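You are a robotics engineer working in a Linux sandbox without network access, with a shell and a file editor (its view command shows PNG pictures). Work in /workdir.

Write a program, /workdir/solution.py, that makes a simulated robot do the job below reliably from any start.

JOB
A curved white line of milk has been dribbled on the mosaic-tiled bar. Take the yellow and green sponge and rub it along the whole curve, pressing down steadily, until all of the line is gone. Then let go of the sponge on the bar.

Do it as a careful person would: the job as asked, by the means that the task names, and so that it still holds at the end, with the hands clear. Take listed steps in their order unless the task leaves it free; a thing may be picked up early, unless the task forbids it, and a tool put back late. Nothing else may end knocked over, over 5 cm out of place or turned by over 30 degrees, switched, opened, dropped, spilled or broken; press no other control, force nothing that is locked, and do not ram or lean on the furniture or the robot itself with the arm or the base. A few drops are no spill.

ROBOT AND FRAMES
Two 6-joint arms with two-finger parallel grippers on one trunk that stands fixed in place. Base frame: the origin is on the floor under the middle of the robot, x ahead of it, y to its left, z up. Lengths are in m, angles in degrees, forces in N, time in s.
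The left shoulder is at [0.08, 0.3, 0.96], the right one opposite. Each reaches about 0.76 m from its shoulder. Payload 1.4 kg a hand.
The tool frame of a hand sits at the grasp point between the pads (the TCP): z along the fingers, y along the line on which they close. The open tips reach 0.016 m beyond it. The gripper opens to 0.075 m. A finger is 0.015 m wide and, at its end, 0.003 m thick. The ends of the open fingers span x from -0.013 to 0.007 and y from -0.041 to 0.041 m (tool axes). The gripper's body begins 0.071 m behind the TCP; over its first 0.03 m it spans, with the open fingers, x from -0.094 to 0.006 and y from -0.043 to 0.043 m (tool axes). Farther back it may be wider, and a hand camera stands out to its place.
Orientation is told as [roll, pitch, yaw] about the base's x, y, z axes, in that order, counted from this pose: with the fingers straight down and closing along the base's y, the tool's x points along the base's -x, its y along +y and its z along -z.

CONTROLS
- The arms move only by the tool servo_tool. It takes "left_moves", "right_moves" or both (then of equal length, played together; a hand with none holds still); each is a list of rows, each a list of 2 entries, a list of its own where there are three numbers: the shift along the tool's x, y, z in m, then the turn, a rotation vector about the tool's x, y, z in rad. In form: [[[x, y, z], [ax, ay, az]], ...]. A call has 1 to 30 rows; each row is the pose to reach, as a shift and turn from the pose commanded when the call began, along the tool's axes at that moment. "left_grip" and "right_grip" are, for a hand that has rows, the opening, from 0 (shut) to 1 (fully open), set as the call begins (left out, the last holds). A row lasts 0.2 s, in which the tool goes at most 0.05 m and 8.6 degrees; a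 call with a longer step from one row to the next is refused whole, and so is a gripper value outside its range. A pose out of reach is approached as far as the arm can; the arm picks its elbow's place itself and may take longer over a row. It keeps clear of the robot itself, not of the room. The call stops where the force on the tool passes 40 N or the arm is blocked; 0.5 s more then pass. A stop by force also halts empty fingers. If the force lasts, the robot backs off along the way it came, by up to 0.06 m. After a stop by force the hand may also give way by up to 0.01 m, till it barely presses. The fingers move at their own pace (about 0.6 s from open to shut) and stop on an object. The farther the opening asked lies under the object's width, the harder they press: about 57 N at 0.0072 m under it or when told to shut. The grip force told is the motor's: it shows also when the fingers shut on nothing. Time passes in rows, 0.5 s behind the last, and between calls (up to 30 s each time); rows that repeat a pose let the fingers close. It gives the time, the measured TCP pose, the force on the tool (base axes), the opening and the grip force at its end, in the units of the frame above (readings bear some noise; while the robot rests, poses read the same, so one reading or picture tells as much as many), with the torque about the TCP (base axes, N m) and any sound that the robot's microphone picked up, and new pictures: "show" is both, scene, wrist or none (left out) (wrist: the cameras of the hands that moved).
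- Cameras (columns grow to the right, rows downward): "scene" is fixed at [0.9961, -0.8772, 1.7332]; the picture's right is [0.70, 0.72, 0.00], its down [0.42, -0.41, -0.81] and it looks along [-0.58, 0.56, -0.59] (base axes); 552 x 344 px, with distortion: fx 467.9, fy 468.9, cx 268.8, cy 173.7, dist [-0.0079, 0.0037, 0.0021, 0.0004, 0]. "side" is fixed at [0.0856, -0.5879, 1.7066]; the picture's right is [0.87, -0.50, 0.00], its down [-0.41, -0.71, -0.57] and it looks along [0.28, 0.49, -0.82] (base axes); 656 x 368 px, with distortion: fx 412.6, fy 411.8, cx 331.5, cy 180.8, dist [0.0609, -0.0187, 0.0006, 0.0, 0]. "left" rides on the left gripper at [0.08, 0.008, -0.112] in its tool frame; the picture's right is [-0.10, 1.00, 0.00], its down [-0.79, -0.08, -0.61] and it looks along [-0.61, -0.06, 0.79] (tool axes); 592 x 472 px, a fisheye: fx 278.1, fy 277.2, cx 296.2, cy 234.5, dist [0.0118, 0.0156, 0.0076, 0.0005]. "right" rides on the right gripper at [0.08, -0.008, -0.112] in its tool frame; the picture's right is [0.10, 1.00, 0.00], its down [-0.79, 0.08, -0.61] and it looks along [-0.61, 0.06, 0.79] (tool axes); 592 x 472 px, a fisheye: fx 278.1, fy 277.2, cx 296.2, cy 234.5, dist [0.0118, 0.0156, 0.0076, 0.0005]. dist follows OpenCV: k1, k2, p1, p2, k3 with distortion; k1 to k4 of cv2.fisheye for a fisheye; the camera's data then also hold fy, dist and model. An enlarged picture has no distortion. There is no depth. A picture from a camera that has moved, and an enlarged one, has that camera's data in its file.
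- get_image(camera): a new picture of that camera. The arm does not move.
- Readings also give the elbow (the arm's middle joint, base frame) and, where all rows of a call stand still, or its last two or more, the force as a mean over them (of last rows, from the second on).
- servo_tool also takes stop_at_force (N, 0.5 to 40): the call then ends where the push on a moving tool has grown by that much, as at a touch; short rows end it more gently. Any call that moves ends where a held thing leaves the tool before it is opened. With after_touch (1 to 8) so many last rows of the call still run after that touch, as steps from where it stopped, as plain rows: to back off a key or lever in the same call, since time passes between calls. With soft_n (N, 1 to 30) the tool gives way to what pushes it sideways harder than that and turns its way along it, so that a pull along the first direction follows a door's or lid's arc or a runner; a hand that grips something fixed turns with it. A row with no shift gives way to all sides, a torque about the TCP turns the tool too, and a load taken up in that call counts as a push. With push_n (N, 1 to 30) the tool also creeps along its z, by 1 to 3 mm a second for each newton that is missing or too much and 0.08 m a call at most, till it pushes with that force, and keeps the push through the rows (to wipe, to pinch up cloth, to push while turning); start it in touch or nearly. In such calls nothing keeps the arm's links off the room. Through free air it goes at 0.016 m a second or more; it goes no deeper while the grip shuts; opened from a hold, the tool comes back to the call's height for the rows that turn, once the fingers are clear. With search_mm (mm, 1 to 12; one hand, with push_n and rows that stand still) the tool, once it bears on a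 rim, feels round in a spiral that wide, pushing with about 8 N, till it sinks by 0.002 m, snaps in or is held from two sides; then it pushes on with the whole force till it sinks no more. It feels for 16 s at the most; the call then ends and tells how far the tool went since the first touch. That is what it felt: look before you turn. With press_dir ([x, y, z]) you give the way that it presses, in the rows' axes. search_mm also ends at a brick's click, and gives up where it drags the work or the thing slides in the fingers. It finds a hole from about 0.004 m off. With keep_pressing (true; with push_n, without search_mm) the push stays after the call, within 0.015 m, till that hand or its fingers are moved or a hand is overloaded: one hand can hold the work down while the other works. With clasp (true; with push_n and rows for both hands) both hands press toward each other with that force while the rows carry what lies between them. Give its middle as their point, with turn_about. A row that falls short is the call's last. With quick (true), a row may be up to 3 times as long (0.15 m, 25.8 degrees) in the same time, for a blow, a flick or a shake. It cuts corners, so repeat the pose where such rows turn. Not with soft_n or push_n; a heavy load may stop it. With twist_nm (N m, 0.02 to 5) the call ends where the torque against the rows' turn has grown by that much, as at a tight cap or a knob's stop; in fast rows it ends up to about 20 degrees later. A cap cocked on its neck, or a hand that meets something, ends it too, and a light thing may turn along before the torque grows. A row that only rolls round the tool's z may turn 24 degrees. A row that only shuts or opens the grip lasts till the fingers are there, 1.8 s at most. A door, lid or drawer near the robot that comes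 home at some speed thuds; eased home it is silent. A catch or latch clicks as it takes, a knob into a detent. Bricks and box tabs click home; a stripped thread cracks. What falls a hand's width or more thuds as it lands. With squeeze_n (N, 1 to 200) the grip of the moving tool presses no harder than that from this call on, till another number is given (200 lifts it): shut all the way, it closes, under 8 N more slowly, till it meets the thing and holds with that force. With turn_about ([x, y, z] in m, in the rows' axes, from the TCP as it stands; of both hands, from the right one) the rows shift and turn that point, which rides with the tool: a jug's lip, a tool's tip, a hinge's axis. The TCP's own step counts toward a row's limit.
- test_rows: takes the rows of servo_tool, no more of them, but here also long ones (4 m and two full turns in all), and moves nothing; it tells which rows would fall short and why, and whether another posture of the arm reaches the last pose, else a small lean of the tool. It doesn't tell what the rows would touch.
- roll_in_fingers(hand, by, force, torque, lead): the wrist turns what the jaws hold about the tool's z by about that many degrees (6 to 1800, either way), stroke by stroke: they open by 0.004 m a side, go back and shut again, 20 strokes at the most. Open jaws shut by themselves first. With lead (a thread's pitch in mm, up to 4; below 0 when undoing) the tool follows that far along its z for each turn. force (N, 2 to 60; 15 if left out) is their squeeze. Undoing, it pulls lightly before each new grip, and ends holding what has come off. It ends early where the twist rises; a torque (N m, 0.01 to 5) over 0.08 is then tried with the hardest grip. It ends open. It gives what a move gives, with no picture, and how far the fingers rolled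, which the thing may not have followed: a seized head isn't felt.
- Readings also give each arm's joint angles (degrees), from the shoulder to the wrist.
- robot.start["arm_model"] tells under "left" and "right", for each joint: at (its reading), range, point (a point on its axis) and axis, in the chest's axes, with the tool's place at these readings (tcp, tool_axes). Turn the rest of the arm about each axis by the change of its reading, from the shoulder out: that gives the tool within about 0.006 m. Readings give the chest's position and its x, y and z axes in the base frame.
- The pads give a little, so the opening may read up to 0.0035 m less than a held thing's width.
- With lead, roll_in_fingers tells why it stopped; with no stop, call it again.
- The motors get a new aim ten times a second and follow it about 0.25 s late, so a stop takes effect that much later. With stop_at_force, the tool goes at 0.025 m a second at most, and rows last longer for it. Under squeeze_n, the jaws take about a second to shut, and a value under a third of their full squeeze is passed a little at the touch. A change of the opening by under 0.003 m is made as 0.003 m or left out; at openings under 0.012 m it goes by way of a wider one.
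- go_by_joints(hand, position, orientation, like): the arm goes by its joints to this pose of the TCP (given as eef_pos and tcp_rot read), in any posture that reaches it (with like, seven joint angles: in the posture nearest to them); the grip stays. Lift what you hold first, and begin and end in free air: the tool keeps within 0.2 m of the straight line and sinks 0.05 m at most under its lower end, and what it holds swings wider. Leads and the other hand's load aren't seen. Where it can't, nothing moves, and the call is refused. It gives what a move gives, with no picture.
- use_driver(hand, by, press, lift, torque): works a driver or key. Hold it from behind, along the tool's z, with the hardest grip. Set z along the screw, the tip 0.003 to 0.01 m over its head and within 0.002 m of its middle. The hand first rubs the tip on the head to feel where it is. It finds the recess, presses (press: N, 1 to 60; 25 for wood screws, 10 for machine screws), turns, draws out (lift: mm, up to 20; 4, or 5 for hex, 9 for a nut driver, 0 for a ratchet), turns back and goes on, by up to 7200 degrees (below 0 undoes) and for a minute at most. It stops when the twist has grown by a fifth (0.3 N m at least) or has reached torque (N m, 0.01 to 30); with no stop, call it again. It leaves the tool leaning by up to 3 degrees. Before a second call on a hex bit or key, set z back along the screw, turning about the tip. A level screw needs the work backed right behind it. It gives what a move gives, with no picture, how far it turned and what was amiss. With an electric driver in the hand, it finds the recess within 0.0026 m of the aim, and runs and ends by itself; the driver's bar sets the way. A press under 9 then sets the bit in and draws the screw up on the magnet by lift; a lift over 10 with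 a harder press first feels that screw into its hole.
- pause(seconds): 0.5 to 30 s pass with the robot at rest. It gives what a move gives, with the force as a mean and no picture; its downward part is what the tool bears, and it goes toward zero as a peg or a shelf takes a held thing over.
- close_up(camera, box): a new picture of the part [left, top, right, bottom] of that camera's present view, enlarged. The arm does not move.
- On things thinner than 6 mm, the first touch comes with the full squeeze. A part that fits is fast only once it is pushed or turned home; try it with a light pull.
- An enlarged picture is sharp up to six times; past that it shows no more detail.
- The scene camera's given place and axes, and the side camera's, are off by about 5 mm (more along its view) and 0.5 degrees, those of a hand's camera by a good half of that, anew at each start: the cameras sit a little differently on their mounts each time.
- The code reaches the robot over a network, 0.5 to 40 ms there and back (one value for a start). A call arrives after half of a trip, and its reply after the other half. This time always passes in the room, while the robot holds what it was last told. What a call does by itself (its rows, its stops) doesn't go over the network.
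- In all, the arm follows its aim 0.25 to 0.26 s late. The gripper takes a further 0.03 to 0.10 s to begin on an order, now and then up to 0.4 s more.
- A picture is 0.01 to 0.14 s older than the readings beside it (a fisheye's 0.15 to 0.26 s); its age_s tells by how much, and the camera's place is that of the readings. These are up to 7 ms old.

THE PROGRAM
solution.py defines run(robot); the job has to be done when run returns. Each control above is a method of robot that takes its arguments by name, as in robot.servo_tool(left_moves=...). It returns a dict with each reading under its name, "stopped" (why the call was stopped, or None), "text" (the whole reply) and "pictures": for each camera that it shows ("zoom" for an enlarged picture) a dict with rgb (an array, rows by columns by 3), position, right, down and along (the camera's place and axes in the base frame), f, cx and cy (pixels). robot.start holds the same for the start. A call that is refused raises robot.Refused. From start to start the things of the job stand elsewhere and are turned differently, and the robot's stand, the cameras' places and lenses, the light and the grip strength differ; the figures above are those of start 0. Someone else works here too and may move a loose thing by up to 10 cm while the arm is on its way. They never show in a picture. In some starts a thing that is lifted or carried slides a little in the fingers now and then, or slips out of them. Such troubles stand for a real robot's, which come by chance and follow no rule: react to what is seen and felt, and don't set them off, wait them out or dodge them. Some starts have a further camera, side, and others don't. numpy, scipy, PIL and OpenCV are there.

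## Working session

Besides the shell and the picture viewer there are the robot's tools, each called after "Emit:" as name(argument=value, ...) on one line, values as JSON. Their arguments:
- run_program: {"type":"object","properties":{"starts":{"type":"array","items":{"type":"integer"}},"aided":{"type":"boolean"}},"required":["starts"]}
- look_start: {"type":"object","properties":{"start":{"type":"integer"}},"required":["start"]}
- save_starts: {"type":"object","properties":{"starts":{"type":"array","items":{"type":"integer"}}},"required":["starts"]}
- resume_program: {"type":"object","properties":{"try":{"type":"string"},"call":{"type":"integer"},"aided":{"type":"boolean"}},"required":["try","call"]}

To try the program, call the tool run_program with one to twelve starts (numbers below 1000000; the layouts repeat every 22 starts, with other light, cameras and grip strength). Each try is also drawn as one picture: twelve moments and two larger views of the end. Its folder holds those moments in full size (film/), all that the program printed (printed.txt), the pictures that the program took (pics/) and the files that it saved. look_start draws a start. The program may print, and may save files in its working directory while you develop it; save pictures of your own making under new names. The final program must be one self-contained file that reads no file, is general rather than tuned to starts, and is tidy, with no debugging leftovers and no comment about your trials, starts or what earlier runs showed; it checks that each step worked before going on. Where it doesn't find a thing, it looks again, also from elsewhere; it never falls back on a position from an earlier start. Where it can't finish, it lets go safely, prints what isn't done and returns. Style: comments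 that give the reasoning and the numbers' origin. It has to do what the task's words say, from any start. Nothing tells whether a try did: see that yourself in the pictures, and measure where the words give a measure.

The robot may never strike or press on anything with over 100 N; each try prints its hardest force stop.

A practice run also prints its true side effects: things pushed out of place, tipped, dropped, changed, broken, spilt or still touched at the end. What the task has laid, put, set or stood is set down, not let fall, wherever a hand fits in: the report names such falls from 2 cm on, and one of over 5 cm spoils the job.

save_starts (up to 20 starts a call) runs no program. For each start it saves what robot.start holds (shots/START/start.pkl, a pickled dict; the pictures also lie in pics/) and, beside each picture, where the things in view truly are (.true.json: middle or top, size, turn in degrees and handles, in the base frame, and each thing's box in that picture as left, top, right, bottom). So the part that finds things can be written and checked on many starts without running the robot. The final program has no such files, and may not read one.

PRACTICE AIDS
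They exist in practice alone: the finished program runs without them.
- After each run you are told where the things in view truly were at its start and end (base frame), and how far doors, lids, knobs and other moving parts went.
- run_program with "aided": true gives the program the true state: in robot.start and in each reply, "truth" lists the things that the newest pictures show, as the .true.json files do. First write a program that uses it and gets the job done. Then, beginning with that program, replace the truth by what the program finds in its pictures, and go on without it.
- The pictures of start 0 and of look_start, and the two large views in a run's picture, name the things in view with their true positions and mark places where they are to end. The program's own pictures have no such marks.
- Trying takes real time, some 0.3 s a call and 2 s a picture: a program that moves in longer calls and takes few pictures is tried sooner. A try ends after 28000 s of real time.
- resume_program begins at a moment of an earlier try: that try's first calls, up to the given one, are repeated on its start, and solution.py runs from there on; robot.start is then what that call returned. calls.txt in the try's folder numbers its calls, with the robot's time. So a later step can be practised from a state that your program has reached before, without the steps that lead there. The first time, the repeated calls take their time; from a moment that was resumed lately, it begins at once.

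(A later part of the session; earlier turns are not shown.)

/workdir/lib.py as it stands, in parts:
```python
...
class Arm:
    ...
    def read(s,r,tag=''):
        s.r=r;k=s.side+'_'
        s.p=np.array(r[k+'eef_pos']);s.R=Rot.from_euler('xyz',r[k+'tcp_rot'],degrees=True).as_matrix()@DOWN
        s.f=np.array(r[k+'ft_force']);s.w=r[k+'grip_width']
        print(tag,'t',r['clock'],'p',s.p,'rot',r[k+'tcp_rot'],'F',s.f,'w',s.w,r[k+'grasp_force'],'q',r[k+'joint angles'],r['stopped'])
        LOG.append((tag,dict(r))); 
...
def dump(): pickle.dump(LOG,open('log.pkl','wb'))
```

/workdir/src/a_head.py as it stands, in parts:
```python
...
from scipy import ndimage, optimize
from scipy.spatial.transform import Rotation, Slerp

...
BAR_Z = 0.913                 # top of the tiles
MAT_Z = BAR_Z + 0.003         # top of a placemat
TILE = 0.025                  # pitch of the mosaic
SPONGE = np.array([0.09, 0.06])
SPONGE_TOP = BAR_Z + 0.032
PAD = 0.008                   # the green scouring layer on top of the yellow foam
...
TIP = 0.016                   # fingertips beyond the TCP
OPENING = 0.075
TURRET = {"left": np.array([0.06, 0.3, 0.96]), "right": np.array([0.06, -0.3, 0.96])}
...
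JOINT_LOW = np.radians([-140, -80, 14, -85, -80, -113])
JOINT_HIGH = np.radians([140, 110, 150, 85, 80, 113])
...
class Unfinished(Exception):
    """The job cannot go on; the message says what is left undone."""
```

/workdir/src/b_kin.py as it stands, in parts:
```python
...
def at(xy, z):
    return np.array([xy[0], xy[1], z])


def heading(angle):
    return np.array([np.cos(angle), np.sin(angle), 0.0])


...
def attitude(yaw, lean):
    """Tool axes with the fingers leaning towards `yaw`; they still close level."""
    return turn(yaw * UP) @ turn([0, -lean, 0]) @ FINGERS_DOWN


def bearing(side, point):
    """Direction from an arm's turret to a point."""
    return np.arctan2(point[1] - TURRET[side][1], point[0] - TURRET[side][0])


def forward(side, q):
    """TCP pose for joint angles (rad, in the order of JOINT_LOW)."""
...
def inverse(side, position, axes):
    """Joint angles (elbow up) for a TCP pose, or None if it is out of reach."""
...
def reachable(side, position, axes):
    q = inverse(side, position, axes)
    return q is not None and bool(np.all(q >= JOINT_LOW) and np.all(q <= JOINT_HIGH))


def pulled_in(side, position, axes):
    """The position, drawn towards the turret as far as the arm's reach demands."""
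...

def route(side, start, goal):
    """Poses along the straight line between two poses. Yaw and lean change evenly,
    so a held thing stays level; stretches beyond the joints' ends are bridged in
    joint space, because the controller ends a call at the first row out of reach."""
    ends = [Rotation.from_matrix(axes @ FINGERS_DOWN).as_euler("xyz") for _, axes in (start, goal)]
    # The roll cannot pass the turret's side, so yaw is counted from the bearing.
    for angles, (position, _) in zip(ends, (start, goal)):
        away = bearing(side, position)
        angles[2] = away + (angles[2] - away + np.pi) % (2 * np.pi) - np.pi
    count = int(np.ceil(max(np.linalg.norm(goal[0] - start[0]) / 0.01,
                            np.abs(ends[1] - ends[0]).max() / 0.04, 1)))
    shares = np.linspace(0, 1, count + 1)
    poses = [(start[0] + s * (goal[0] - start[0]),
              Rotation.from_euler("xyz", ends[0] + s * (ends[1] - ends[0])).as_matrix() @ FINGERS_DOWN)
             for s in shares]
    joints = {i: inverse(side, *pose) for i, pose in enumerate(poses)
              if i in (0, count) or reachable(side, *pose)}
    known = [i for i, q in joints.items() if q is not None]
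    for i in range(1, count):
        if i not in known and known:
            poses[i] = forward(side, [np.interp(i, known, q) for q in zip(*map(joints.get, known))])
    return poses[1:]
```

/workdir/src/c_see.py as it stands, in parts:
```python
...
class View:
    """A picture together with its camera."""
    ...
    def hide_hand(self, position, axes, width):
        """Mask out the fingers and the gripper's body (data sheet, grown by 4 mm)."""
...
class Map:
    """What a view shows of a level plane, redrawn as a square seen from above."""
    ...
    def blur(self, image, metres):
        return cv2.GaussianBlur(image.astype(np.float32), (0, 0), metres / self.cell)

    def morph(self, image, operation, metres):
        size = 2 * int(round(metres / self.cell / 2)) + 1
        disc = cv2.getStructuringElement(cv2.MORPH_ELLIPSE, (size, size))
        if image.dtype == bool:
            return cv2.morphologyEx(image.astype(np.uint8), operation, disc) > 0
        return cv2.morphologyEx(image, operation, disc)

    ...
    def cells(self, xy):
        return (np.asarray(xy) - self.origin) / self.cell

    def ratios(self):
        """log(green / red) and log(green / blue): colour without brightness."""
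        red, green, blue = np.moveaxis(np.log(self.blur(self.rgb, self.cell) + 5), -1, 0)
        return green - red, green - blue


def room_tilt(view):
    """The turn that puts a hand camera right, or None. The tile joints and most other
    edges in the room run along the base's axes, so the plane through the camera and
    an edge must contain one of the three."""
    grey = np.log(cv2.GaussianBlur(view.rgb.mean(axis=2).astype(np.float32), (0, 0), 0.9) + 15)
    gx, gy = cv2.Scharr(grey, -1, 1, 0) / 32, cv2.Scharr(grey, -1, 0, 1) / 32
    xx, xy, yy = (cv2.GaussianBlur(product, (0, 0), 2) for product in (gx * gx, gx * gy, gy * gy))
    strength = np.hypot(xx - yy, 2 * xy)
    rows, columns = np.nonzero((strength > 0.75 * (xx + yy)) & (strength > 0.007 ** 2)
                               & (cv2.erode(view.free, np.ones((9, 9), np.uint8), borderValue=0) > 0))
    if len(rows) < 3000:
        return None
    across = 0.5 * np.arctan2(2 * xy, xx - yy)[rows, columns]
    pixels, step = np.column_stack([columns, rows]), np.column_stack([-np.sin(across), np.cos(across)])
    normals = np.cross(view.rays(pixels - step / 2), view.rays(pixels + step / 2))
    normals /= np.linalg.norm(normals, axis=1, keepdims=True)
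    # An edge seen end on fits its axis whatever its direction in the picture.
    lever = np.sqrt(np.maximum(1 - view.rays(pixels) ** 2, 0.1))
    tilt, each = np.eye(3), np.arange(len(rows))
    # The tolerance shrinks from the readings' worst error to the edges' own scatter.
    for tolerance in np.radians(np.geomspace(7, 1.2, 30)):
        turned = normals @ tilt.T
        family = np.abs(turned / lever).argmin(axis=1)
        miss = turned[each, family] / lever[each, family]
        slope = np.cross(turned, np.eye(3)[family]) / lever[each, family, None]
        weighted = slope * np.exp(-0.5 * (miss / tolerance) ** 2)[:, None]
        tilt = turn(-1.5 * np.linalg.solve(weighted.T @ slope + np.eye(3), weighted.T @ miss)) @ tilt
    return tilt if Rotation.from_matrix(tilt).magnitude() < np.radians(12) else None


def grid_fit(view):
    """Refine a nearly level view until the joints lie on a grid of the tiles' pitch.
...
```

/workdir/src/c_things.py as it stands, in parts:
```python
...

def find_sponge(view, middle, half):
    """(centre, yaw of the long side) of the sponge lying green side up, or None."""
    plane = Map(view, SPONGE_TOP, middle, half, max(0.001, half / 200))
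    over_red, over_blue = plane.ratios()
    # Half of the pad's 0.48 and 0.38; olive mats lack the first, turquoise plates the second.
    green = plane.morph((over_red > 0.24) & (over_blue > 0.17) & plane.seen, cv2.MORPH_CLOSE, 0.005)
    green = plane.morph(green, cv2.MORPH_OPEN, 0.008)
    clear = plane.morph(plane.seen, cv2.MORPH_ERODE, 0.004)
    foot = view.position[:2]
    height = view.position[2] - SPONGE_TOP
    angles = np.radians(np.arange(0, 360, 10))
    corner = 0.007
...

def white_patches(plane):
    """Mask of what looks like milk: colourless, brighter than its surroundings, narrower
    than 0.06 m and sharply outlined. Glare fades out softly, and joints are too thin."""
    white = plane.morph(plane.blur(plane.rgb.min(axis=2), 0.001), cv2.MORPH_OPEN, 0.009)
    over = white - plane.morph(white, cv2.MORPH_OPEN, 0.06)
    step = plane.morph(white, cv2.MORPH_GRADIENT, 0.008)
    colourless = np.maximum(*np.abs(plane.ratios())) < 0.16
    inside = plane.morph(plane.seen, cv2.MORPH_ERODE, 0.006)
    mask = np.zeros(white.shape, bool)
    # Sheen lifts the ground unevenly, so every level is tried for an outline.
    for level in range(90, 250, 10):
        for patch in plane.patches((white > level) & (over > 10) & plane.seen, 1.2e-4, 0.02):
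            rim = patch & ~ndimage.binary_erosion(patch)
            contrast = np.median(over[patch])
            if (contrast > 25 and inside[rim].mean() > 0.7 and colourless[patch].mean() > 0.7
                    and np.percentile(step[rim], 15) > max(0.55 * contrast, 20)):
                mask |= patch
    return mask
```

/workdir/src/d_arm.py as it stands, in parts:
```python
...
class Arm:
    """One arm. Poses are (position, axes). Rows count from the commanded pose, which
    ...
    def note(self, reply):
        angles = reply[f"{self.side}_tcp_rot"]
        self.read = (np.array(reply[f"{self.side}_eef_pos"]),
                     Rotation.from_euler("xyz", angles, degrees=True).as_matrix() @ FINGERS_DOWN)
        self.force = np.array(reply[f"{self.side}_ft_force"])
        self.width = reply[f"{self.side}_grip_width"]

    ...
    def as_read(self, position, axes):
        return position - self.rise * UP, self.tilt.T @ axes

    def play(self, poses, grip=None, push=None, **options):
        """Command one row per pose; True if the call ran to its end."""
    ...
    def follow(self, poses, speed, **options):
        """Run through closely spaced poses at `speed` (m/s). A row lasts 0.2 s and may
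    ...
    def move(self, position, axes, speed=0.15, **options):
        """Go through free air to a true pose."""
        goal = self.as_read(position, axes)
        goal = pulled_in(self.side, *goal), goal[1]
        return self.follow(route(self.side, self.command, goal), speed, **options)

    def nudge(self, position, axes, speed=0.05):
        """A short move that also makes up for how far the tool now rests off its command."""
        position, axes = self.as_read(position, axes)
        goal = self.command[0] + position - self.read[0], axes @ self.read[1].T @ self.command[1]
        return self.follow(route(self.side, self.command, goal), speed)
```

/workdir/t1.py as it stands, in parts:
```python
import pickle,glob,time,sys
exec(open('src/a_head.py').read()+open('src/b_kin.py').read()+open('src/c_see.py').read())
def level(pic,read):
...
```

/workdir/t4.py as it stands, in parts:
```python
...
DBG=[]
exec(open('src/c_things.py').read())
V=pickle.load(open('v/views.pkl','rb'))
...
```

View /workdir/v/a.png

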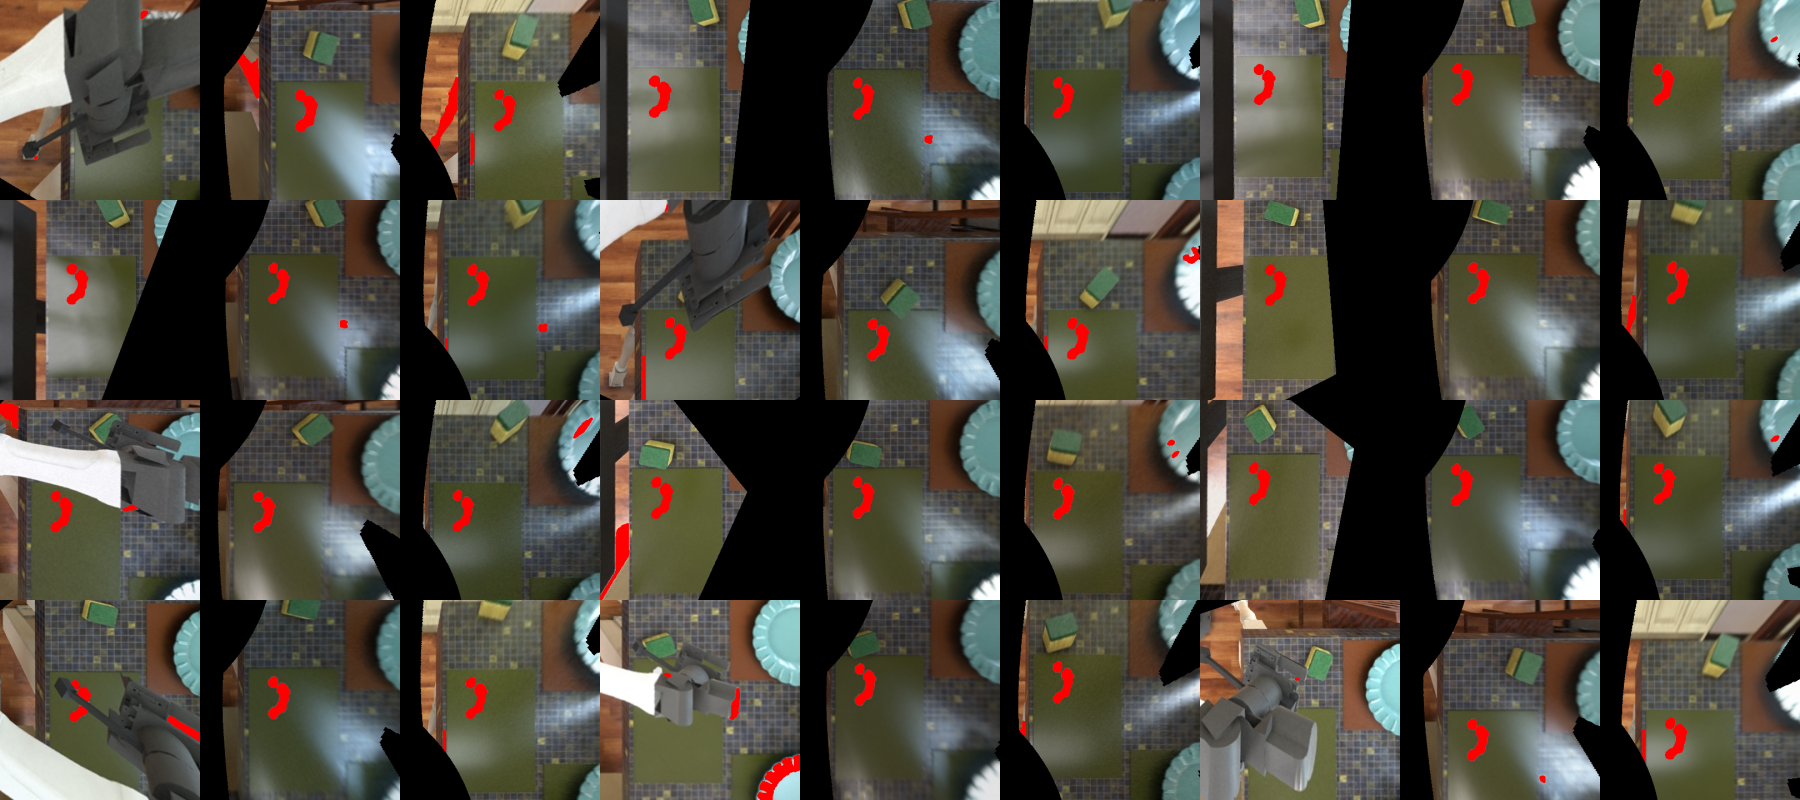

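```bash
cd /workdir; python3 - <<'E'
s=open('src/c_things.py').read()
a=s.index('def find_sponge'); b=s.index('def white_patches')
s=s[:a]+'''def colour_ratios(rgb):
    """log(green / red) and log(green / blue): colour without brightness."""
    red, green, blue = np.moveaxis(np.log(cv2.GaussianBlur(rgb.astype(np.float32), (0, 0), 1) + 5), -1, 0)
    return green - red, green - blue


def is_pad(rgb):
    """Half of the pad's ratios 0.48 and 0.38; olive mats lack the first, turquoise plates the second."""
    over_red, over_blue = colour_ratios(rgb)
    return (over_red > 0.24) & (over_blue > 0.17)


def find_sponge(view, middle, half, by_size=False):
    """(middle of the top, yaw of the long side) of the sponge lying green side up, or
    None. From close by, its known size tells its distance better than the bar's plane."""
    plane = Map(view, SPONGE_TOP, middle, half, max(0.001, half / 200))
    green = plane.morph(is_pad(plane.rgb) & plane.seen, cv2.MORPH_CLOSE, 0.005)
    green = plane.morph(green, cv2.MORPH_OPEN, 0.008)
    clear = plane.morph(plane.seen, cv2.MORPH_ERODE, 0.004)
    foot, height = view.position[:2], view.position[2] - SPONGE_TOP
    angles = np.radians(np.arange(0, 360, 10))
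    extent = np.abs(np.column_stack([np.cos(angles), np.sin(angles)])) @ (SPONGE / 2 - CORNER) + CORNER

    def gaps(guess, outline):
        """How far each point lies outside the pad's silhouette for a guess (x, y, yaw,
        scale): the rounded top plus the lower rim, which seems shifted to the camera.
        The divisor undoes the map's stretching of edges that are seen at a slant."""
        normals = np.column_stack([np.cos(angles + guess[2]), np.sin(angles + guess[2])])
        top = normals @ (guess[:2] - foot) + guess[3] * extent
        support = np.maximum(top, top * height / (height + PAD))
        return (((outline - foot) @ normals.T - support) / np.hypot(1, support / height)).max(axis=1)

    found = []
    for patch in plane.patches(green, 0.45 * SPONGE.prod(), 2.5 * SPONGE.prod()):
        patch = ndimage.binary_fill_holes(patch)
        outline = plane.xy[patch & ~ndimage.binary_erosion(patch) & clear]
        if len(outline) * plane.cell < SPONGE.sum():     # less than half of the rim shows
            continue
        fit = min((optimize.least_squares(gaps, [*plane.xy[patch].mean(axis=0), yaw, 1], args=(outline,),
                                          loss="cauchy", f_scale=0.001, x_scale=[1, 1, 25, 25])
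                   for yaw in np.radians([0, 45, 90, 135])), key=lambda result: result.cost)
        scatter = np.percentile(np.abs(fit.fun), 75)
        debug("sponge fit", fit.x, scatter)
        if scatter < 0.003 and abs(fit.x[3] - 1) < 0.2:
            found.append((scatter, fit.x))
    if not found:
        return None
    x, y, yaw, scale = min(found, key=lambda item: item[0])[1]
    top = np.array([x, y, SPONGE_TOP])
    return (view.position + (top - view.position) / scale if by_size else top), yaw


'''+s[b:].replace('plane.ratios()','colour_ratios(plane.rgb)')+'''def agreed_milk(views):
    """Points of the milk, or None. Only what lies on the bar falls on the same place
    in different views; white arm links, furniture below and highlights do not."""
    planes = [Map(view, MAT_Z, *WORK_AREA, 0.002) for view in views]
    plane, masks = planes[0], [white_patches(plane) for plane in planes]
    # The cameras disagree by up to 0.015 m; the same growth joins stray drops to the line.
    votes = sum(plane.morph(mask, cv2.MORPH_DILATE, 0.03).astype(int) for mask in masks)
    white = np.sum(masks, axis=0)
    regions = plane.patches(votes >= 2, 0.003)
    if not regions:
        return None
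    return plane.xy[max(regions, key=lambda region: white[region].sum()) & (white > 0)]


def milk_near(view, rough, within):
    """Points of the white patches that lie around the points `rough`, or None."""
    plane = Map(view, MAT_Z, rough.mean(axis=0), np.ptp(rough, axis=0).max() / 2 + within + 0.06, 0.0015)
    close = plane.distance(rough) < within
    patches = [patch for patch in plane.patches(white_patches(plane), 1e-4) if close[patch].mean() > 0.7]
    return plane.xy[np.any(patches, axis=0)] if patches else None


def mat_outline(views, milk):
    """Convex outline of the olive placemat under the milk, or None if there is none.
    Glare bleaches parts of it, but other parts in each view."""
    points = []
    for view in views:
        plane = Map(view, MAT_Z, milk.mean(axis=0), 0.4, 0.003)
        over_red, over_blue = colour_ratios(plane.rgb)
        # A single yellow tile must not bridge to anything else.
        olive = plane.morph((np.abs(over_red - 0.03) < 0.14) & (over_blue > 0.16) & plane.seen,
                            cv2.MORPH_OPEN, 1.3 * TILE)
        close = plane.distance(milk) < 0.03
        points += [plane.xy[patch] for patch in plane.patches(olive, 0.004) if close[patch].any()]
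    return cv2.convexHull(np.vstack(points).astype(np.float32)) if points else None


def depth_inside(outline, point):
    return cv2.pointPolygonTest(outline, (float(point[0]), float(point[1])), True)


def milk_left(view, milk, mat):
    """Points of what is left around the wiped line. Even a thin film has a sharp rim,
    which a band-pass of a few mm brings out while it ignores the mat's sheen."""
    plane = Map(view, MAT_Z, milk.mean(axis=0), np.ptp(milk, axis=0).max() / 2 + 0.08, 0.001)
    distance = plane.distance(milk)
    region = distance < 0.006
    if mat is not None:
        inside = cv2.fillConvexPoly(np.zeros(region.shape, np.uint8), plane.cells(mat).astype(np.int32), 1)
        region |= plane.morph(inside > 0, cv2.MORPH_ERODE, 0.04) & (distance < 0.06)
    white = plane.rgb.min(axis=2)
    rim = plane.blur(white, 0.0015) - plane.blur(white, 0.004)
    region &= plane.morph(plane.seen, cv2.MORPH_ERODE, 0.016)
    debug("rim", np.percentile(rim[region], [50, 99, 99.9, 100]), (region & (distance < 0.002)).sum() / (distance < 0.002).sum())
    specks = plane.patches((rim > 4) & region, 1.2e-5)
    return plane.xy[np.any(specks, axis=0)] if specks else None


def centre_line(points):
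    """Evenly spaced points from end to end of a curved band, run out 0.015 m past both
    ends so that the sponge passes right over them."""
    points = np.unique(np.round(points / 0.004), axis=0) * 0.004
    gaps = np.linalg.norm(points[:, None] - points, axis=2)
    # Long hops cost extra, so ways follow the band and only jump the gaps between drops.
    graph = gaps * np.where(gaps < 0.01, 1, 1 + gaps / 0.05)
    end = csgraph.dijkstra(graph, indices=0).argmax()
    along = csgraph.dijkstra(graph, indices=end)
    slices = (along / 0.015).astype(int)
    knots = np.array([points[slices == i].mean(axis=0) for i in np.unique(slices)])
    if len(knots) < 3:       # a lone speck: rub across it
        knots = points.mean(axis=0) + np.outer([-1, 0, 1], [0, 0.01])
    knots[1:-1] = (knots[:-2] + 2 * knots[1:-1] + knots[2:]) / 4
    ends = [tip + 0.015 * (tip - inner) / np.linalg.norm(tip - inner)
            for tip, inner in ((knots[0], knots[2]), (knots[-1], knots[-3]))]
    knots = np.vstack([ends[0], knots, ends[1]])
    length = np.append(0, np.cumsum(np.linalg.norm(np.diff(knots, axis=0), axis=1)))
    steps = np.linspace(0, length[-1], int(length[-1] / 0.006) + 2)
    return np.column_stack([np.interp(steps, length, column) for column in knots.T])


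'''
open('src/c_things.py','w').write(s)
s=open('src/c_see.py').read()
a=s.index('    def ratios'); b=s.index('def room_tilt')
s=s[:a]+'''    def distance(self, points):
        """Each cell's distance (m) from the nearest of the points."""
        empty = np.ones(self.seen.shape, bool)
        columns, rows = np.clip(self.cells(points).round().astype(int), 0, len(empty) - 1).T
        empty[rows, columns] = False
        return ndimage.distance_transform_edt(empty) * self.cell


'''+s[b:]
open('src/c_see.py','w').write(s)
s=open('src/a_head.py').read()
s=s.replace("from scipy.spatial.transform","from scipy.sparse import csgraph\nfrom scipy.spatial.transform")
s=s.replace('''foam

''','''foam
CORNER = 0.007                # radius of the sponge's corners
WORK_AREA = ((0.6, 0.0), 0.5)     # middle and half side of the square that the hands can reach

''')
s=s.replace('''
UP = ''','''STIFFNESS = np.array([80, 80, 80, 20, 10, 10])      # N m / rad, from the give under load

# Handling.
GRIP_Z = BAR_Z + 0.031        # TCP at the grip: the tips stay clear when the foam is pressed flat
HOVER = 0.048                 # above the grip: the tips pass 0.03 m over the sponge
CARRY = 0.018                 # low, so that a sponge that slips out has nowhere to fall
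SQUEEZE = 18                  # N; a full grip would crush the sponge to a quarter of its width
RUB_FORCE = 5                 # N, asked for; the joints' friction adds about 2 N
RUB_LOAD = 7
FRICTION = 1.1                # wet sponge on the mat
PIN_FORCE = 12                # N; well over the drag of the sponge on the mat
LEANS = np.radians([20, 25, 30, 35, 40, 45])        # past 45 the hand camera nears the bar
LANES = (0, 0, 0.012, -0.012, 0, -0.012, 0.012, 0)  # m beside the line, one per stroke

UP = ''')
open('src/a_head.py','w').write(s)
s=open('src/b_kin.py').read()
s=s.replace('''def route(''','''def loaded(side, position, axes, force):
    """The command under which the soft joints come to rest at this pose while the bar
    pushes with `force` on the underside of the sponge."""
    q = inverse(side, position, axes)
    contact = axes.T @ ((BAR_Z - GRIP_Z) * UP)
    moved = [forward(side, q + step) for step in 1e-5 * np.vstack([np.zeros(6), np.eye(6)])]
    points = np.array([p + a @ contact for p, a in moved])
    torques = (points[1:] - points[0]) / 1e-5 @ force
    return forward(side, np.clip(q - torques / STIFFNESS, JOINT_LOW, JOINT_HIGH))


def route(''')
open('src/b_kin.py','w').write(s)
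E
cat >> src/d_arm.py <<'E'
    def can_reach(self, position, axes):
        return reachable(self.side, *self.as_read(position, axes))

    def set_grip(self, opening, **options):
        self.play([self.command] * 2, grip=opening, **options)

    def lift_off(self, height):
        """Rise from pressing. The command has crept an unknown way down, so it is taken
        from the readings again once the tool is free."""
        clear = self.read[0][2] + height
        for _ in range(6):
            missing = clear - self.read[0][2]
            if missing < 0.004:
                break
            self.follow([(self.command[0] + max(missing, 0.015) * UP, self.command[1])], 0.06)
        self.command = self.read

    def picture(self):
        """The hand camera's view at rest, in read coordinates, with the hand masked out."""
        self.note(self.robot.pause(seconds=0.5))
        view = View(self.robot.get_image(camera=self.side)["pictures"][self.side])
        view.hide_hand(*self.read, self.width)
        return view

    def look(self):
        """A view that is levelled on the room and the tiles; this also renews what is
        known of the tool's true tilt and height."""
        view = self.picture()
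        tcp = self.read[0]
        tilt = room_tilt(view)
        self.tilt = self.tilt if tilt is None else tilt
        view.axes = view.axes @ self.tilt.T
        offset = view.position - tcp
        view.position = tcp + self.tilt @ offset + self.rise * UP
        extra, rise, coherence = grid_fit(view)
        if coherence > 0.15:     # chance alone gives about 0.05
            height = view.position[2] + rise
            self.tilt = extra @ self.tilt
            view.axes = view.axes @ extra.T
            self.rise = height - (tcp + self.tilt @ offset)[2]
            view.position = tcp + self.tilt @ offset + self.rise * UP
        debug("look", self.side, Rotation.from_matrix(self.tilt).as_rotvec(degrees=True), self.rise, coherence, view=view)
        return view

    def park(self, lean=0.5):
        """Up on its own side, with the bar's near half in view above the fingers."""
        position, axes = self.pose
        if position[2] < 1.0:    # may start beside the bar and below its top
            self.move(at(position, 1.0), axes)
        outward = np.sign(TURRET[self.side][1])
        return self.move(np.array([0.33, 0.3 * outward, 1.15]), attitude(-0.3 * outward, lean))

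    def look_at(self, point, height=0.2, swing=0.0):
        """Look as steeply as the arm can, which shows the least glare. The point comes
        0.25 rad past the fingers' lean, in the middle of the picture's free part."""
        yaw = bearing(self.side, point) + swing
        for lean in np.radians(np.arange(15, 50, 3)):
            axes = attitude(yaw, lean)
            camera = at(point, BAR_Z + height) - height * np.tan(lean + 0.25) * heading(yaw)
            if self.can_reach(camera - axes @ CAMERA, axes):
                break
        self.move(camera - axes @ CAMERA, axes)
        return self.look()


E
sed -i 's/^OPENING = 0.075/CAMERA = np.array([0.08, 0.0, -0.112])              # tool axes/' src/a_head.py
cat > src/e_job.py <<'E'
# ---------------------------------------------------------------- the job

def sponge_ahead(lean):
    """How far the sponge's middle lies ahead of the TCP. Leaning fingers bite ahead of
    it; a steep lean means a far line, where holding the sponge further back adds reach."""
    return np.interp(lean, LEANS[[0, -1]], [0.006, 0.016])


def hand_pose(middle, z, yaw, lean):
    """The tool pose that has the held sponge's middle over a point."""
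    return at(middle, z) - sponge_ahead(lean) * heading(yaw), attitude(yaw, lean)


def backed_off(position, axes, height=HOVER):
    """Back along the fingers until the tool is that much higher."""
    return position + axes[:, 2] * height / axes[2, 2], axes


class Job:
    def __init__(self, robot):
        self.robot = robot
        self.arms = [Arm(robot, side) for side in ("right", "left")]
        self.wiper, self.holder = self.arms
        self.pinned = False
        self.lean = None         # of the fingers in the sponge, while it is held
        self.rest = None         # where the sponge is put down: (middle, yaw)

    # ------------------------------------------------------------ looking

    def fixed_views(self):
        return [View(self.robot.get_image(camera=name)["pictures"][name])
                for name in ("scene", "side") if name in self.robot.start["pictures"]]

    def survey(self):
        """Find the milk and the sponge roughly, and share out the work between the hands."""
        for arm in self.arms:
            arm.park()
        self.overview = {arm: arm.look() for arm in self.arms}
        # The parked arms may hide the bar from a fixed camera that saw it at the start.
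        views = list(self.overview.values()) + [
            View(picture) for name, picture in self.robot.start["pictures"].items() if name in ("scene", "side")]
        self.rough = agreed_milk(views)
        for arm in self.arms:
            if self.rough is None:
                views.append(arm.look_at(WORK_AREA[0], height=0.28))
                arm.park()
                self.rough = agreed_milk(views)
        if self.rough is None:
            raise Unfinished("no milk was found")
        sponge = self.search_sponge(views)
        self.wiper, self.holder = sorted(
            self.arms, key=lambda arm: np.linalg.norm(sponge[0] - TURRET[arm.side]))
        return sponge

    def search_sponge(self, views=()):
        """The sponge from the given views, else from new ones from several places."""
        def all_views():
            yield from views
            self.wiper.park()
            yield self.wiper.look()
            yield from self.fixed_views()
            for arm in (self.wiper, self.holder):
                for place in ((0.62, 0.3), (0.42, 0.3), (0.55, 0.0)):
                    yield arm.look_at(np.array(place) * [1, np.sign(TURRET[arm.side][1])], height=0.25)
                arm.park()

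        for view in all_views():
            sponge = find_sponge(view, *WORK_AREA)
            if sponge is not None:
                return sponge
        raise Unfinished("the sponge was not found lying flat on the bar")

    def see_milk(self, arm):
        """The milk from close by, in this arm's own coordinates, and the view it is from."""
        for height, swing, within in ((0.2, 0, 0.03), (0.24, 0.35, 0.03), (0.26, -0.35, 0.13)):
            view = arm.look_at(self.rough.mean(axis=0), height, swing)
            milk = milk_near(view, self.rough, within)
            # The rough outline is blown up by the cameras' disagreement, about 0.02 m.
            if milk is not None and np.ptp(milk, axis=0).max() > np.ptp(self.rough, axis=0).max() - 0.04:
                debug("milk", arm.side, milk.mean(axis=0), np.ptp(milk, axis=0), np.ptp(self.rough, axis=0))
                return milk, view
        return self.rough, view

    # ------------------------------------------------------------ the sponge

    def wiping_lean(self, line):
        """The least lean of the fingers with which the sponge reaches the whole line."""
        yaw = bearing(self.wiper.side, line.mean(axis=0))
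        for lean in LEANS:
            if all(self.wiper.can_reach(*hand_pose(point, GRIP_Z, yaw, lean)) for point in line):
                return lean
        return LEANS[-1]

    def plan_grip(self, top, yaw, least_lean):
        """(yaw, lean) of a grip across the sponge's short side with the fingers closing
        level, or None. The lean is kept for wiping, so the sponge stays flat."""
        away = bearing(self.wiper.side, top)
        for lean in LEANS[LEANS >= least_lean]:
            for way in sorted((yaw, yaw + np.pi), key=lambda angle: -np.cos(angle - away)):
                position, axes = hand_pose(top, GRIP_Z, way, lean)
                if all(self.wiper.can_reach(*pose) for pose in (
                        (position, axes), (position + CARRY * UP, axes), backed_off(position, axes))):
                    return way, lean
        return None

    def settle_over(self, sponge, aim):
        """Hover over the pose aim(top, yaw) and correct by sight until the sponge lies as
        expected; it may have been moved meanwhile. Returns (the sponge as last seen or
        None, the pose or None). The descent is thus measured from the hand itself."""
        arm, pose = self.wiper, aim(*sponge)
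        for attempt in range(5):
            if pose is None:
                break
            hover = backed_off(*pose)
            near = attempt and np.linalg.norm(hover[0] - arm.pose[0]) < 0.02
            (arm.nudge if near else arm.move)(*hover)
            sponge = find_sponge(arm.look(), sponge[0], 0.2, by_size=True)
            pose = None if sponge is None else aim(*sponge)
            if pose is not None:
                miss = pose[1].T @ (backed_off(*pose)[0] - arm.pose[0])
                twist = Rotation.from_matrix(pose[1].T @ arm.pose[1]).magnitude()
                debug("hover", sponge, miss, np.degrees(twist))
                # The jaws clear the sponge by 0.0075 m a side; the descent mends the rest.
                if abs(miss[1]) < 0.004 and np.linalg.norm(miss) < 0.012 and twist < 0.06:
                    return sponge, pose
        return sponge, None

    def pull_closer(self, sponge, least_lean):
        """Slide a sponge that lies too far for a level grip towards the robot. The tips
        press in near its far edge: any nearer, friction would roll it over."""
        arm = self.wiper

        def aim(top, yaw):
            away = bearing(arm.side, top)
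            far_edge = np.min(SPONGE / 2 / (np.abs(heading(yaw - away)[:2]) + 1e-6))
            tips = top + (far_edge - 0.01) * heading(away) - 0.012 * UP
            for lean in LEANS:
                axes = attitude(away, lean)
                position = tips - TIP * axes[:, 2]
                if arm.can_reach(position + 0.025 * UP, axes):
                    break
            return position, axes

        arm.set_grip(0.3)
        sponge, pose = self.settle_over(sponge, aim)
        if pose is not None:
            (top, yaw), (position, axes) = sponge, pose
            inward = -heading(bearing(arm.side, top))
            needed = next((way for way in np.arange(0, 0.2, 0.01)
                           if self.plan_grip(top + way * inward, yaw, least_lean)), 0.2)
            # The mat lies on the bar, so the bar surely reaches as near as the mat does.
            room = (top[0] - self.near_edge - SPONGE[0] / 2) / -inward[0]
            way = np.clip(needed + 0.03, 0, max(room, 0))
            debug("pull", top, needed, room)
            for place in (position + 0.025 * UP, position, position + way * inward,
                          position + way * inward + HOVER * UP):
                arm.move(place, axes, speed=0.04)
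                debug("pulling", place, arm.pose[0], arm.force)
            sponge = top + way * inward, yaw
        arm.set_grip(1)
        return sponge

    def holds_sponge(self):
        """Under SQUEEZE the foam gives to about 0.025 m; empty fingers shut all the way."""
        return 0.012 < self.wiper.width < 0.05

    def take_sponge(self, sponge, least_lean):
        arm = self.wiper
        for _ in range(8):
            sponge = sponge or self.search_sponge()
            grip = self.plan_grip(*sponge, least_lean)
            if grip is None:
                sponge = self.pull_closer(sponge, least_lean)
                continue

            def aim(top, yaw):
                nonlocal grip
                # The lean only ever grows, so the plan cannot flip to and fro at a limit.
                grip = self.plan_grip(top, yaw, grip[1])
                return grip and hand_pose(top, top[2] + GRIP_Z - SPONGE_TOP, *grip)

            sponge, pose = self.settle_over(sponge, aim)
            if pose is None:
                continue
            arm.nudge(*pose)
            if np.linalg.norm(arm.pose[0] - pose[0]) > 0.003:
                arm.nudge(*pose)
            debug("down", pose[0], arm.pose[0] - pose[0], np.degrees(grip), arm.force, view=arm.picture())
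            arm.set_grip(0, squeeze_n=SQUEEZE)
            self.rest = self.rest or (sponge[0], grip[0])
            self.lean, self.grip_height = grip[1], arm.pose[0][2] - (sponge[0][2] - SPONGE_TOP + BAR_Z)
            arm.move(pose[0] + CARRY * UP, pose[1], speed=0.05)
            debug("lifted", arm.width, self.grip_height, view=arm.picture())
            if self.holds_sponge():
                return
            self.let_go()
            sponge = None
        raise Unfinished("the sponge could not be gripped")

    def carry_to(self, middle, yaw, surface):
        return self.wiper.move(*hand_pose(middle, surface + self.grip_height + CARRY, yaw, self.lean), speed=0.1)

    def let_go(self):
        """Open the fingers and draw them back, out of the sponge's sides."""
        arm = self.wiper
        arm.set_grip(1)
        self.lean = None
        arm.move(*backed_off(*arm.pose), speed=0.05)

    def put_down(self):
        """Set the sponge on the tiles and only then open the fingers."""
        arm, (middle, yaw) = self.wiper, self.rest
        if not arm.can_reach(*hand_pose(middle, GRIP_Z + CARRY, yaw, self.lean)):
            yaw = bearing(arm.side, middle)
        self.carry_to(middle, yaw, MAT_Z)
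        arm.move(*hand_pose(middle, BAR_Z + self.grip_height + 0.004, yaw, self.lean), speed=0.04)
        arm.play([arm.command] * 6, push=2)
        debug("set down", arm.pose[0], arm.force)
        arm.command = arm.read[0], arm.command[1]
        self.let_go()

    # ------------------------------------------------------------ the mat

    def pin_mat(self, mat, line):
        """Hold the mat down with the free hand's open fingertips: loose, it slides with
        the sponge and shakes the milk apart. In line with the strokes, their drag
        cannot turn it; 0.17 m away, the two hands clear each other."""
        arm = self.holder
        chord = (line[-1] - line[0]) / np.linalg.norm(line[-1] - line[0])
        spots = line.mean(axis=0) + np.mgrid[-0.3:0.31:0.01, -0.3:0.31:0.01].reshape(2, -1).T
        gap = np.linalg.norm(spots[:, None] - line, axis=2).min(axis=1)
        lever = np.abs((spots - line.mean(axis=0)) @ [-chord[1], chord[0]])
        own_side = (spots[:, 1] - line[:, 1].mean()) * TURRET[arm.side][1] > 0
        order = np.argsort(lever + 0.3 * gap + 5 * np.maximum(0.17 - gap, 0))
        for spot in spots[order][(own_side & (gap > 0.13))[order]]:
            if depth_inside(mat, spot) < 0.045:      # room for both fingertips
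                continue
            for lean in np.radians([10, 20, 30]):
                touch, axes = at(spot, MAT_Z + TIP), attitude(bearing(arm.side, spot), lean)
                if arm.can_reach(touch, axes) and arm.can_reach(touch + 0.06 * UP, axes):
                    arm.move(touch + 0.06 * UP, axes)
                    arm.move(touch + 0.02 * UP, axes, speed=0.05)
                    self.pinned = True
                    for _ in range(3):
                        arm.play([arm.command] * 20, push=PIN_FORCE, keep_pressing=True)
                        debug("pin", spot, arm.pose[0], arm.force)
                        if arm.force[2] > 0.6 * PIN_FORCE and arm.pose[0][2] < touch[2] + 0.015:
                            return
                    raise Unfinished("the placemat could not be held down")
        raise Unfinished("there is no place to hold the placemat")

    def unpin_mat(self):
        if self.pinned:
            self.holder.lift_off(0.05)
            self.pinned = False

    # ------------------------------------------------------------ wiping

    def rub(self, line, lanes):
        """Stroke to and fro along the line without lifting; False if the sponge is lost."""
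        arm = self.wiper
        yaw = bearing(arm.side, line.mean(axis=0))
        tangent = np.gradient(ndimage.gaussian_filter1d(line, 2, axis=0, mode="nearest"), axis=0)
        tangent /= np.linalg.norm(tangent, axis=1, keepdims=True)
        # Fixed now, so that the strokes do not jump: pressed, the foam gives 0.005 m.
        z = MAT_Z + self.grip_height - 0.005

        def pose(point):
            position, axes = arm.as_read(*hand_pose(point, z, yaw, self.lean))
            return pulled_in(arm.side, position, axes), axes

        def command(point, way):
            return loaded(arm.side, *pose(point), RUB_LOAD * at(-FRICTION * way, 1))

        self.carry_to(line[0], yaw, MAT_Z)
        if not self.holds_sponge():
            return False
        arm.follow([(pose(line[0])[0] + 0.008 * UP, pose(line[0])[1])], 0.04)
        arm.follow([command(line[0], np.zeros(2))], 0.04, push=RUB_FORCE)
        debug("pressed", arm.read[0] - pose(line[0])[0], arm.force)
        for stroke, lane in enumerate(lanes):
            way = -1 if stroke % 2 else 1
            points = (line + lane * tangent[:, ::-1] * [-1, 1])[::way]
            commands = [command(point, way * direction) for point, direction in zip(points, tangent[::way])]
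            half = len(commands) // 2
            done = arm.follow(commands[:half], 0.045, push=RUB_FORCE)
            debug("stroke", pose(points[half - 1]), way * tangent[::way][half - 1], arm.command, arm.read, arm.force, arm.width, done, raw=True)
            done = done and arm.follow(commands[half:], 0.045, push=RUB_FORCE)
            debug("stroke", pose(points[-1]), way * tangent[::way][-1], arm.command, arm.read, arm.force, arm.width, done, raw=True)
            if not (done and self.holds_sponge()):
                break
        debug("rubbed", view=arm.picture())
        arm.follow([command(points[-1], np.zeros(2))], 0.05)
        arm.follow([pose(points[-1])], 0.05)
        arm.lift_off(CARRY)
        return done and self.holds_sponge()

    def work(self):
        sponge = self.survey()
        milk, view = self.see_milk(self.wiper)
        mat = mat_outline([view, self.overview[self.wiper]], milk)
        self.near_edge = (milk if mat is None else mat)[..., 0].min()
        line = centre_line(milk)
        # Start at the end far from the holding hand.
        if (line[0, 1] - line[-1, 1]) * TURRET[self.holder.side][1] > 0:
            line = line[::-1]
        least_lean = self.wiping_lean(line)
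        debug("line", line[::5], np.degrees(least_lean), self.near_edge)
        self.take_sponge(sponge, least_lean)
        seen, view = self.see_milk(self.holder)
        mat = mat_outline([view, self.overview[self.holder]], seen)
        debug("mat", cv2.boundingRect((mat * 1000).astype(np.int32)))
        self.pin_mat(mat, line + seen.mean(axis=0) - milk.mean(axis=0))
        self.rub(line, LANES)
        self.carry_to(self.rest[0], bearing(self.wiper.side, self.rest[0]), MAT_Z)
        self.unpin_mat()
        left = milk_left(self.holder.look_at(self.rough.mean(axis=0)), seen, mat)
        print("left", None if left is None else (len(left), left.mean(axis=0)))
        self.holder.park()
        self.put_down()
        self.wiper.park()


def run(robot):
    Job(robot).work()
E
cat > src/z_debug.py <<'E'


import pickle
_LOG=[]
def debug(tag,*a,view=None,raw=False):
    _LOG.append((tag,a,None if view is None else dict(view.__dict__)))
    if not raw:
        with np.printoptions(precision=4,suppress=True,linewidth=200), open('debug.txt','a') as f:
            print(len(_LOG)-1,tag,*[np.round(x,4) if isinstance(x,float) else x for x in a],file=f)
_run=run
def run(robot):
    try: _run(robot)
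    finally:
        for c in ('scene','side'):
            if c in robot.start['pictures']:
                try:
                    v=View(robot.get_image(camera=c)['pictures'][c]); debug('end '+c,view=v)
                except Exception as e: print(e)
        pickle.dump(_LOG,open('log.pkl','wb'))
E
cat > build.sh <<'E'
cd /workdir; cat src/a_head.py src/b_kin.py src/c_see.py src/c_things.py src/d_arm.py src/e_job.py src/z_debug.py > solution.py; python3 -c "import solution"
E
sh build.sh
```

```text
(no output)
```

Emit:
run_program(starts=[0,9])

```text
start 0: the program ran to its end; ended at 82 s after 55 calls; force stops 0; side effects: none; picture: runs/009_start0/film.png
truly, at the start (base frame, m): sponge middle [0.49, -0.244, 0.929]; placemat middle [0.495, 0.107, 0.914], turned -90.0 degrees; mug middle [0.129, 0.607, 0.961], turned -130.0 degrees
truly, at the end (base frame, m): sponge middle [0.423, -0.261, 0.929]; placemat middle [0.495, 0.108, 0.914], turned -90.0 degrees; mug middle [0.129, 0.607, 0.961], turned -130.0 degrees
left (3690, array([ 0.43379722, -0.04571356]))

start 9: the program crashed; ended at 104 s after 85 calls; force stops 0; side effects: none; picture: runs/009_start9/film.png
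truly, at the start (base frame, m): sponge middle [0.634, -0.136, 0.929]; placemat middle [0.545, 0.257, 0.914], turned -90.0 degrees
truly, at the end (base frame, m): sponge middle [0.415, -0.199, 0.929]; placemat middle [0.545, 0.257, 0.914], turned -90.0 degrees
Traceback (most recent call last):
  File "solution.py", line 946, in run
    try: _run(robot)
         ~~~~^^^^^^^
  File "solution.py", line 934, in run
    Job(robot).work()
    ~~~~~~~~~~~~~~~^^
  File "solution.py", line 918, in work
    self.take_sponge(sponge, least_lean)
    ~~~~~~~~~~~~~~~~^^^^^^^^^^^^^^^^^^^^
  File "solution.py", line 807, in take_sponge
    raise Unfinished("the sponge could not be gripped")
<run_path>.Unfinished: the sponge could not be gripped
```

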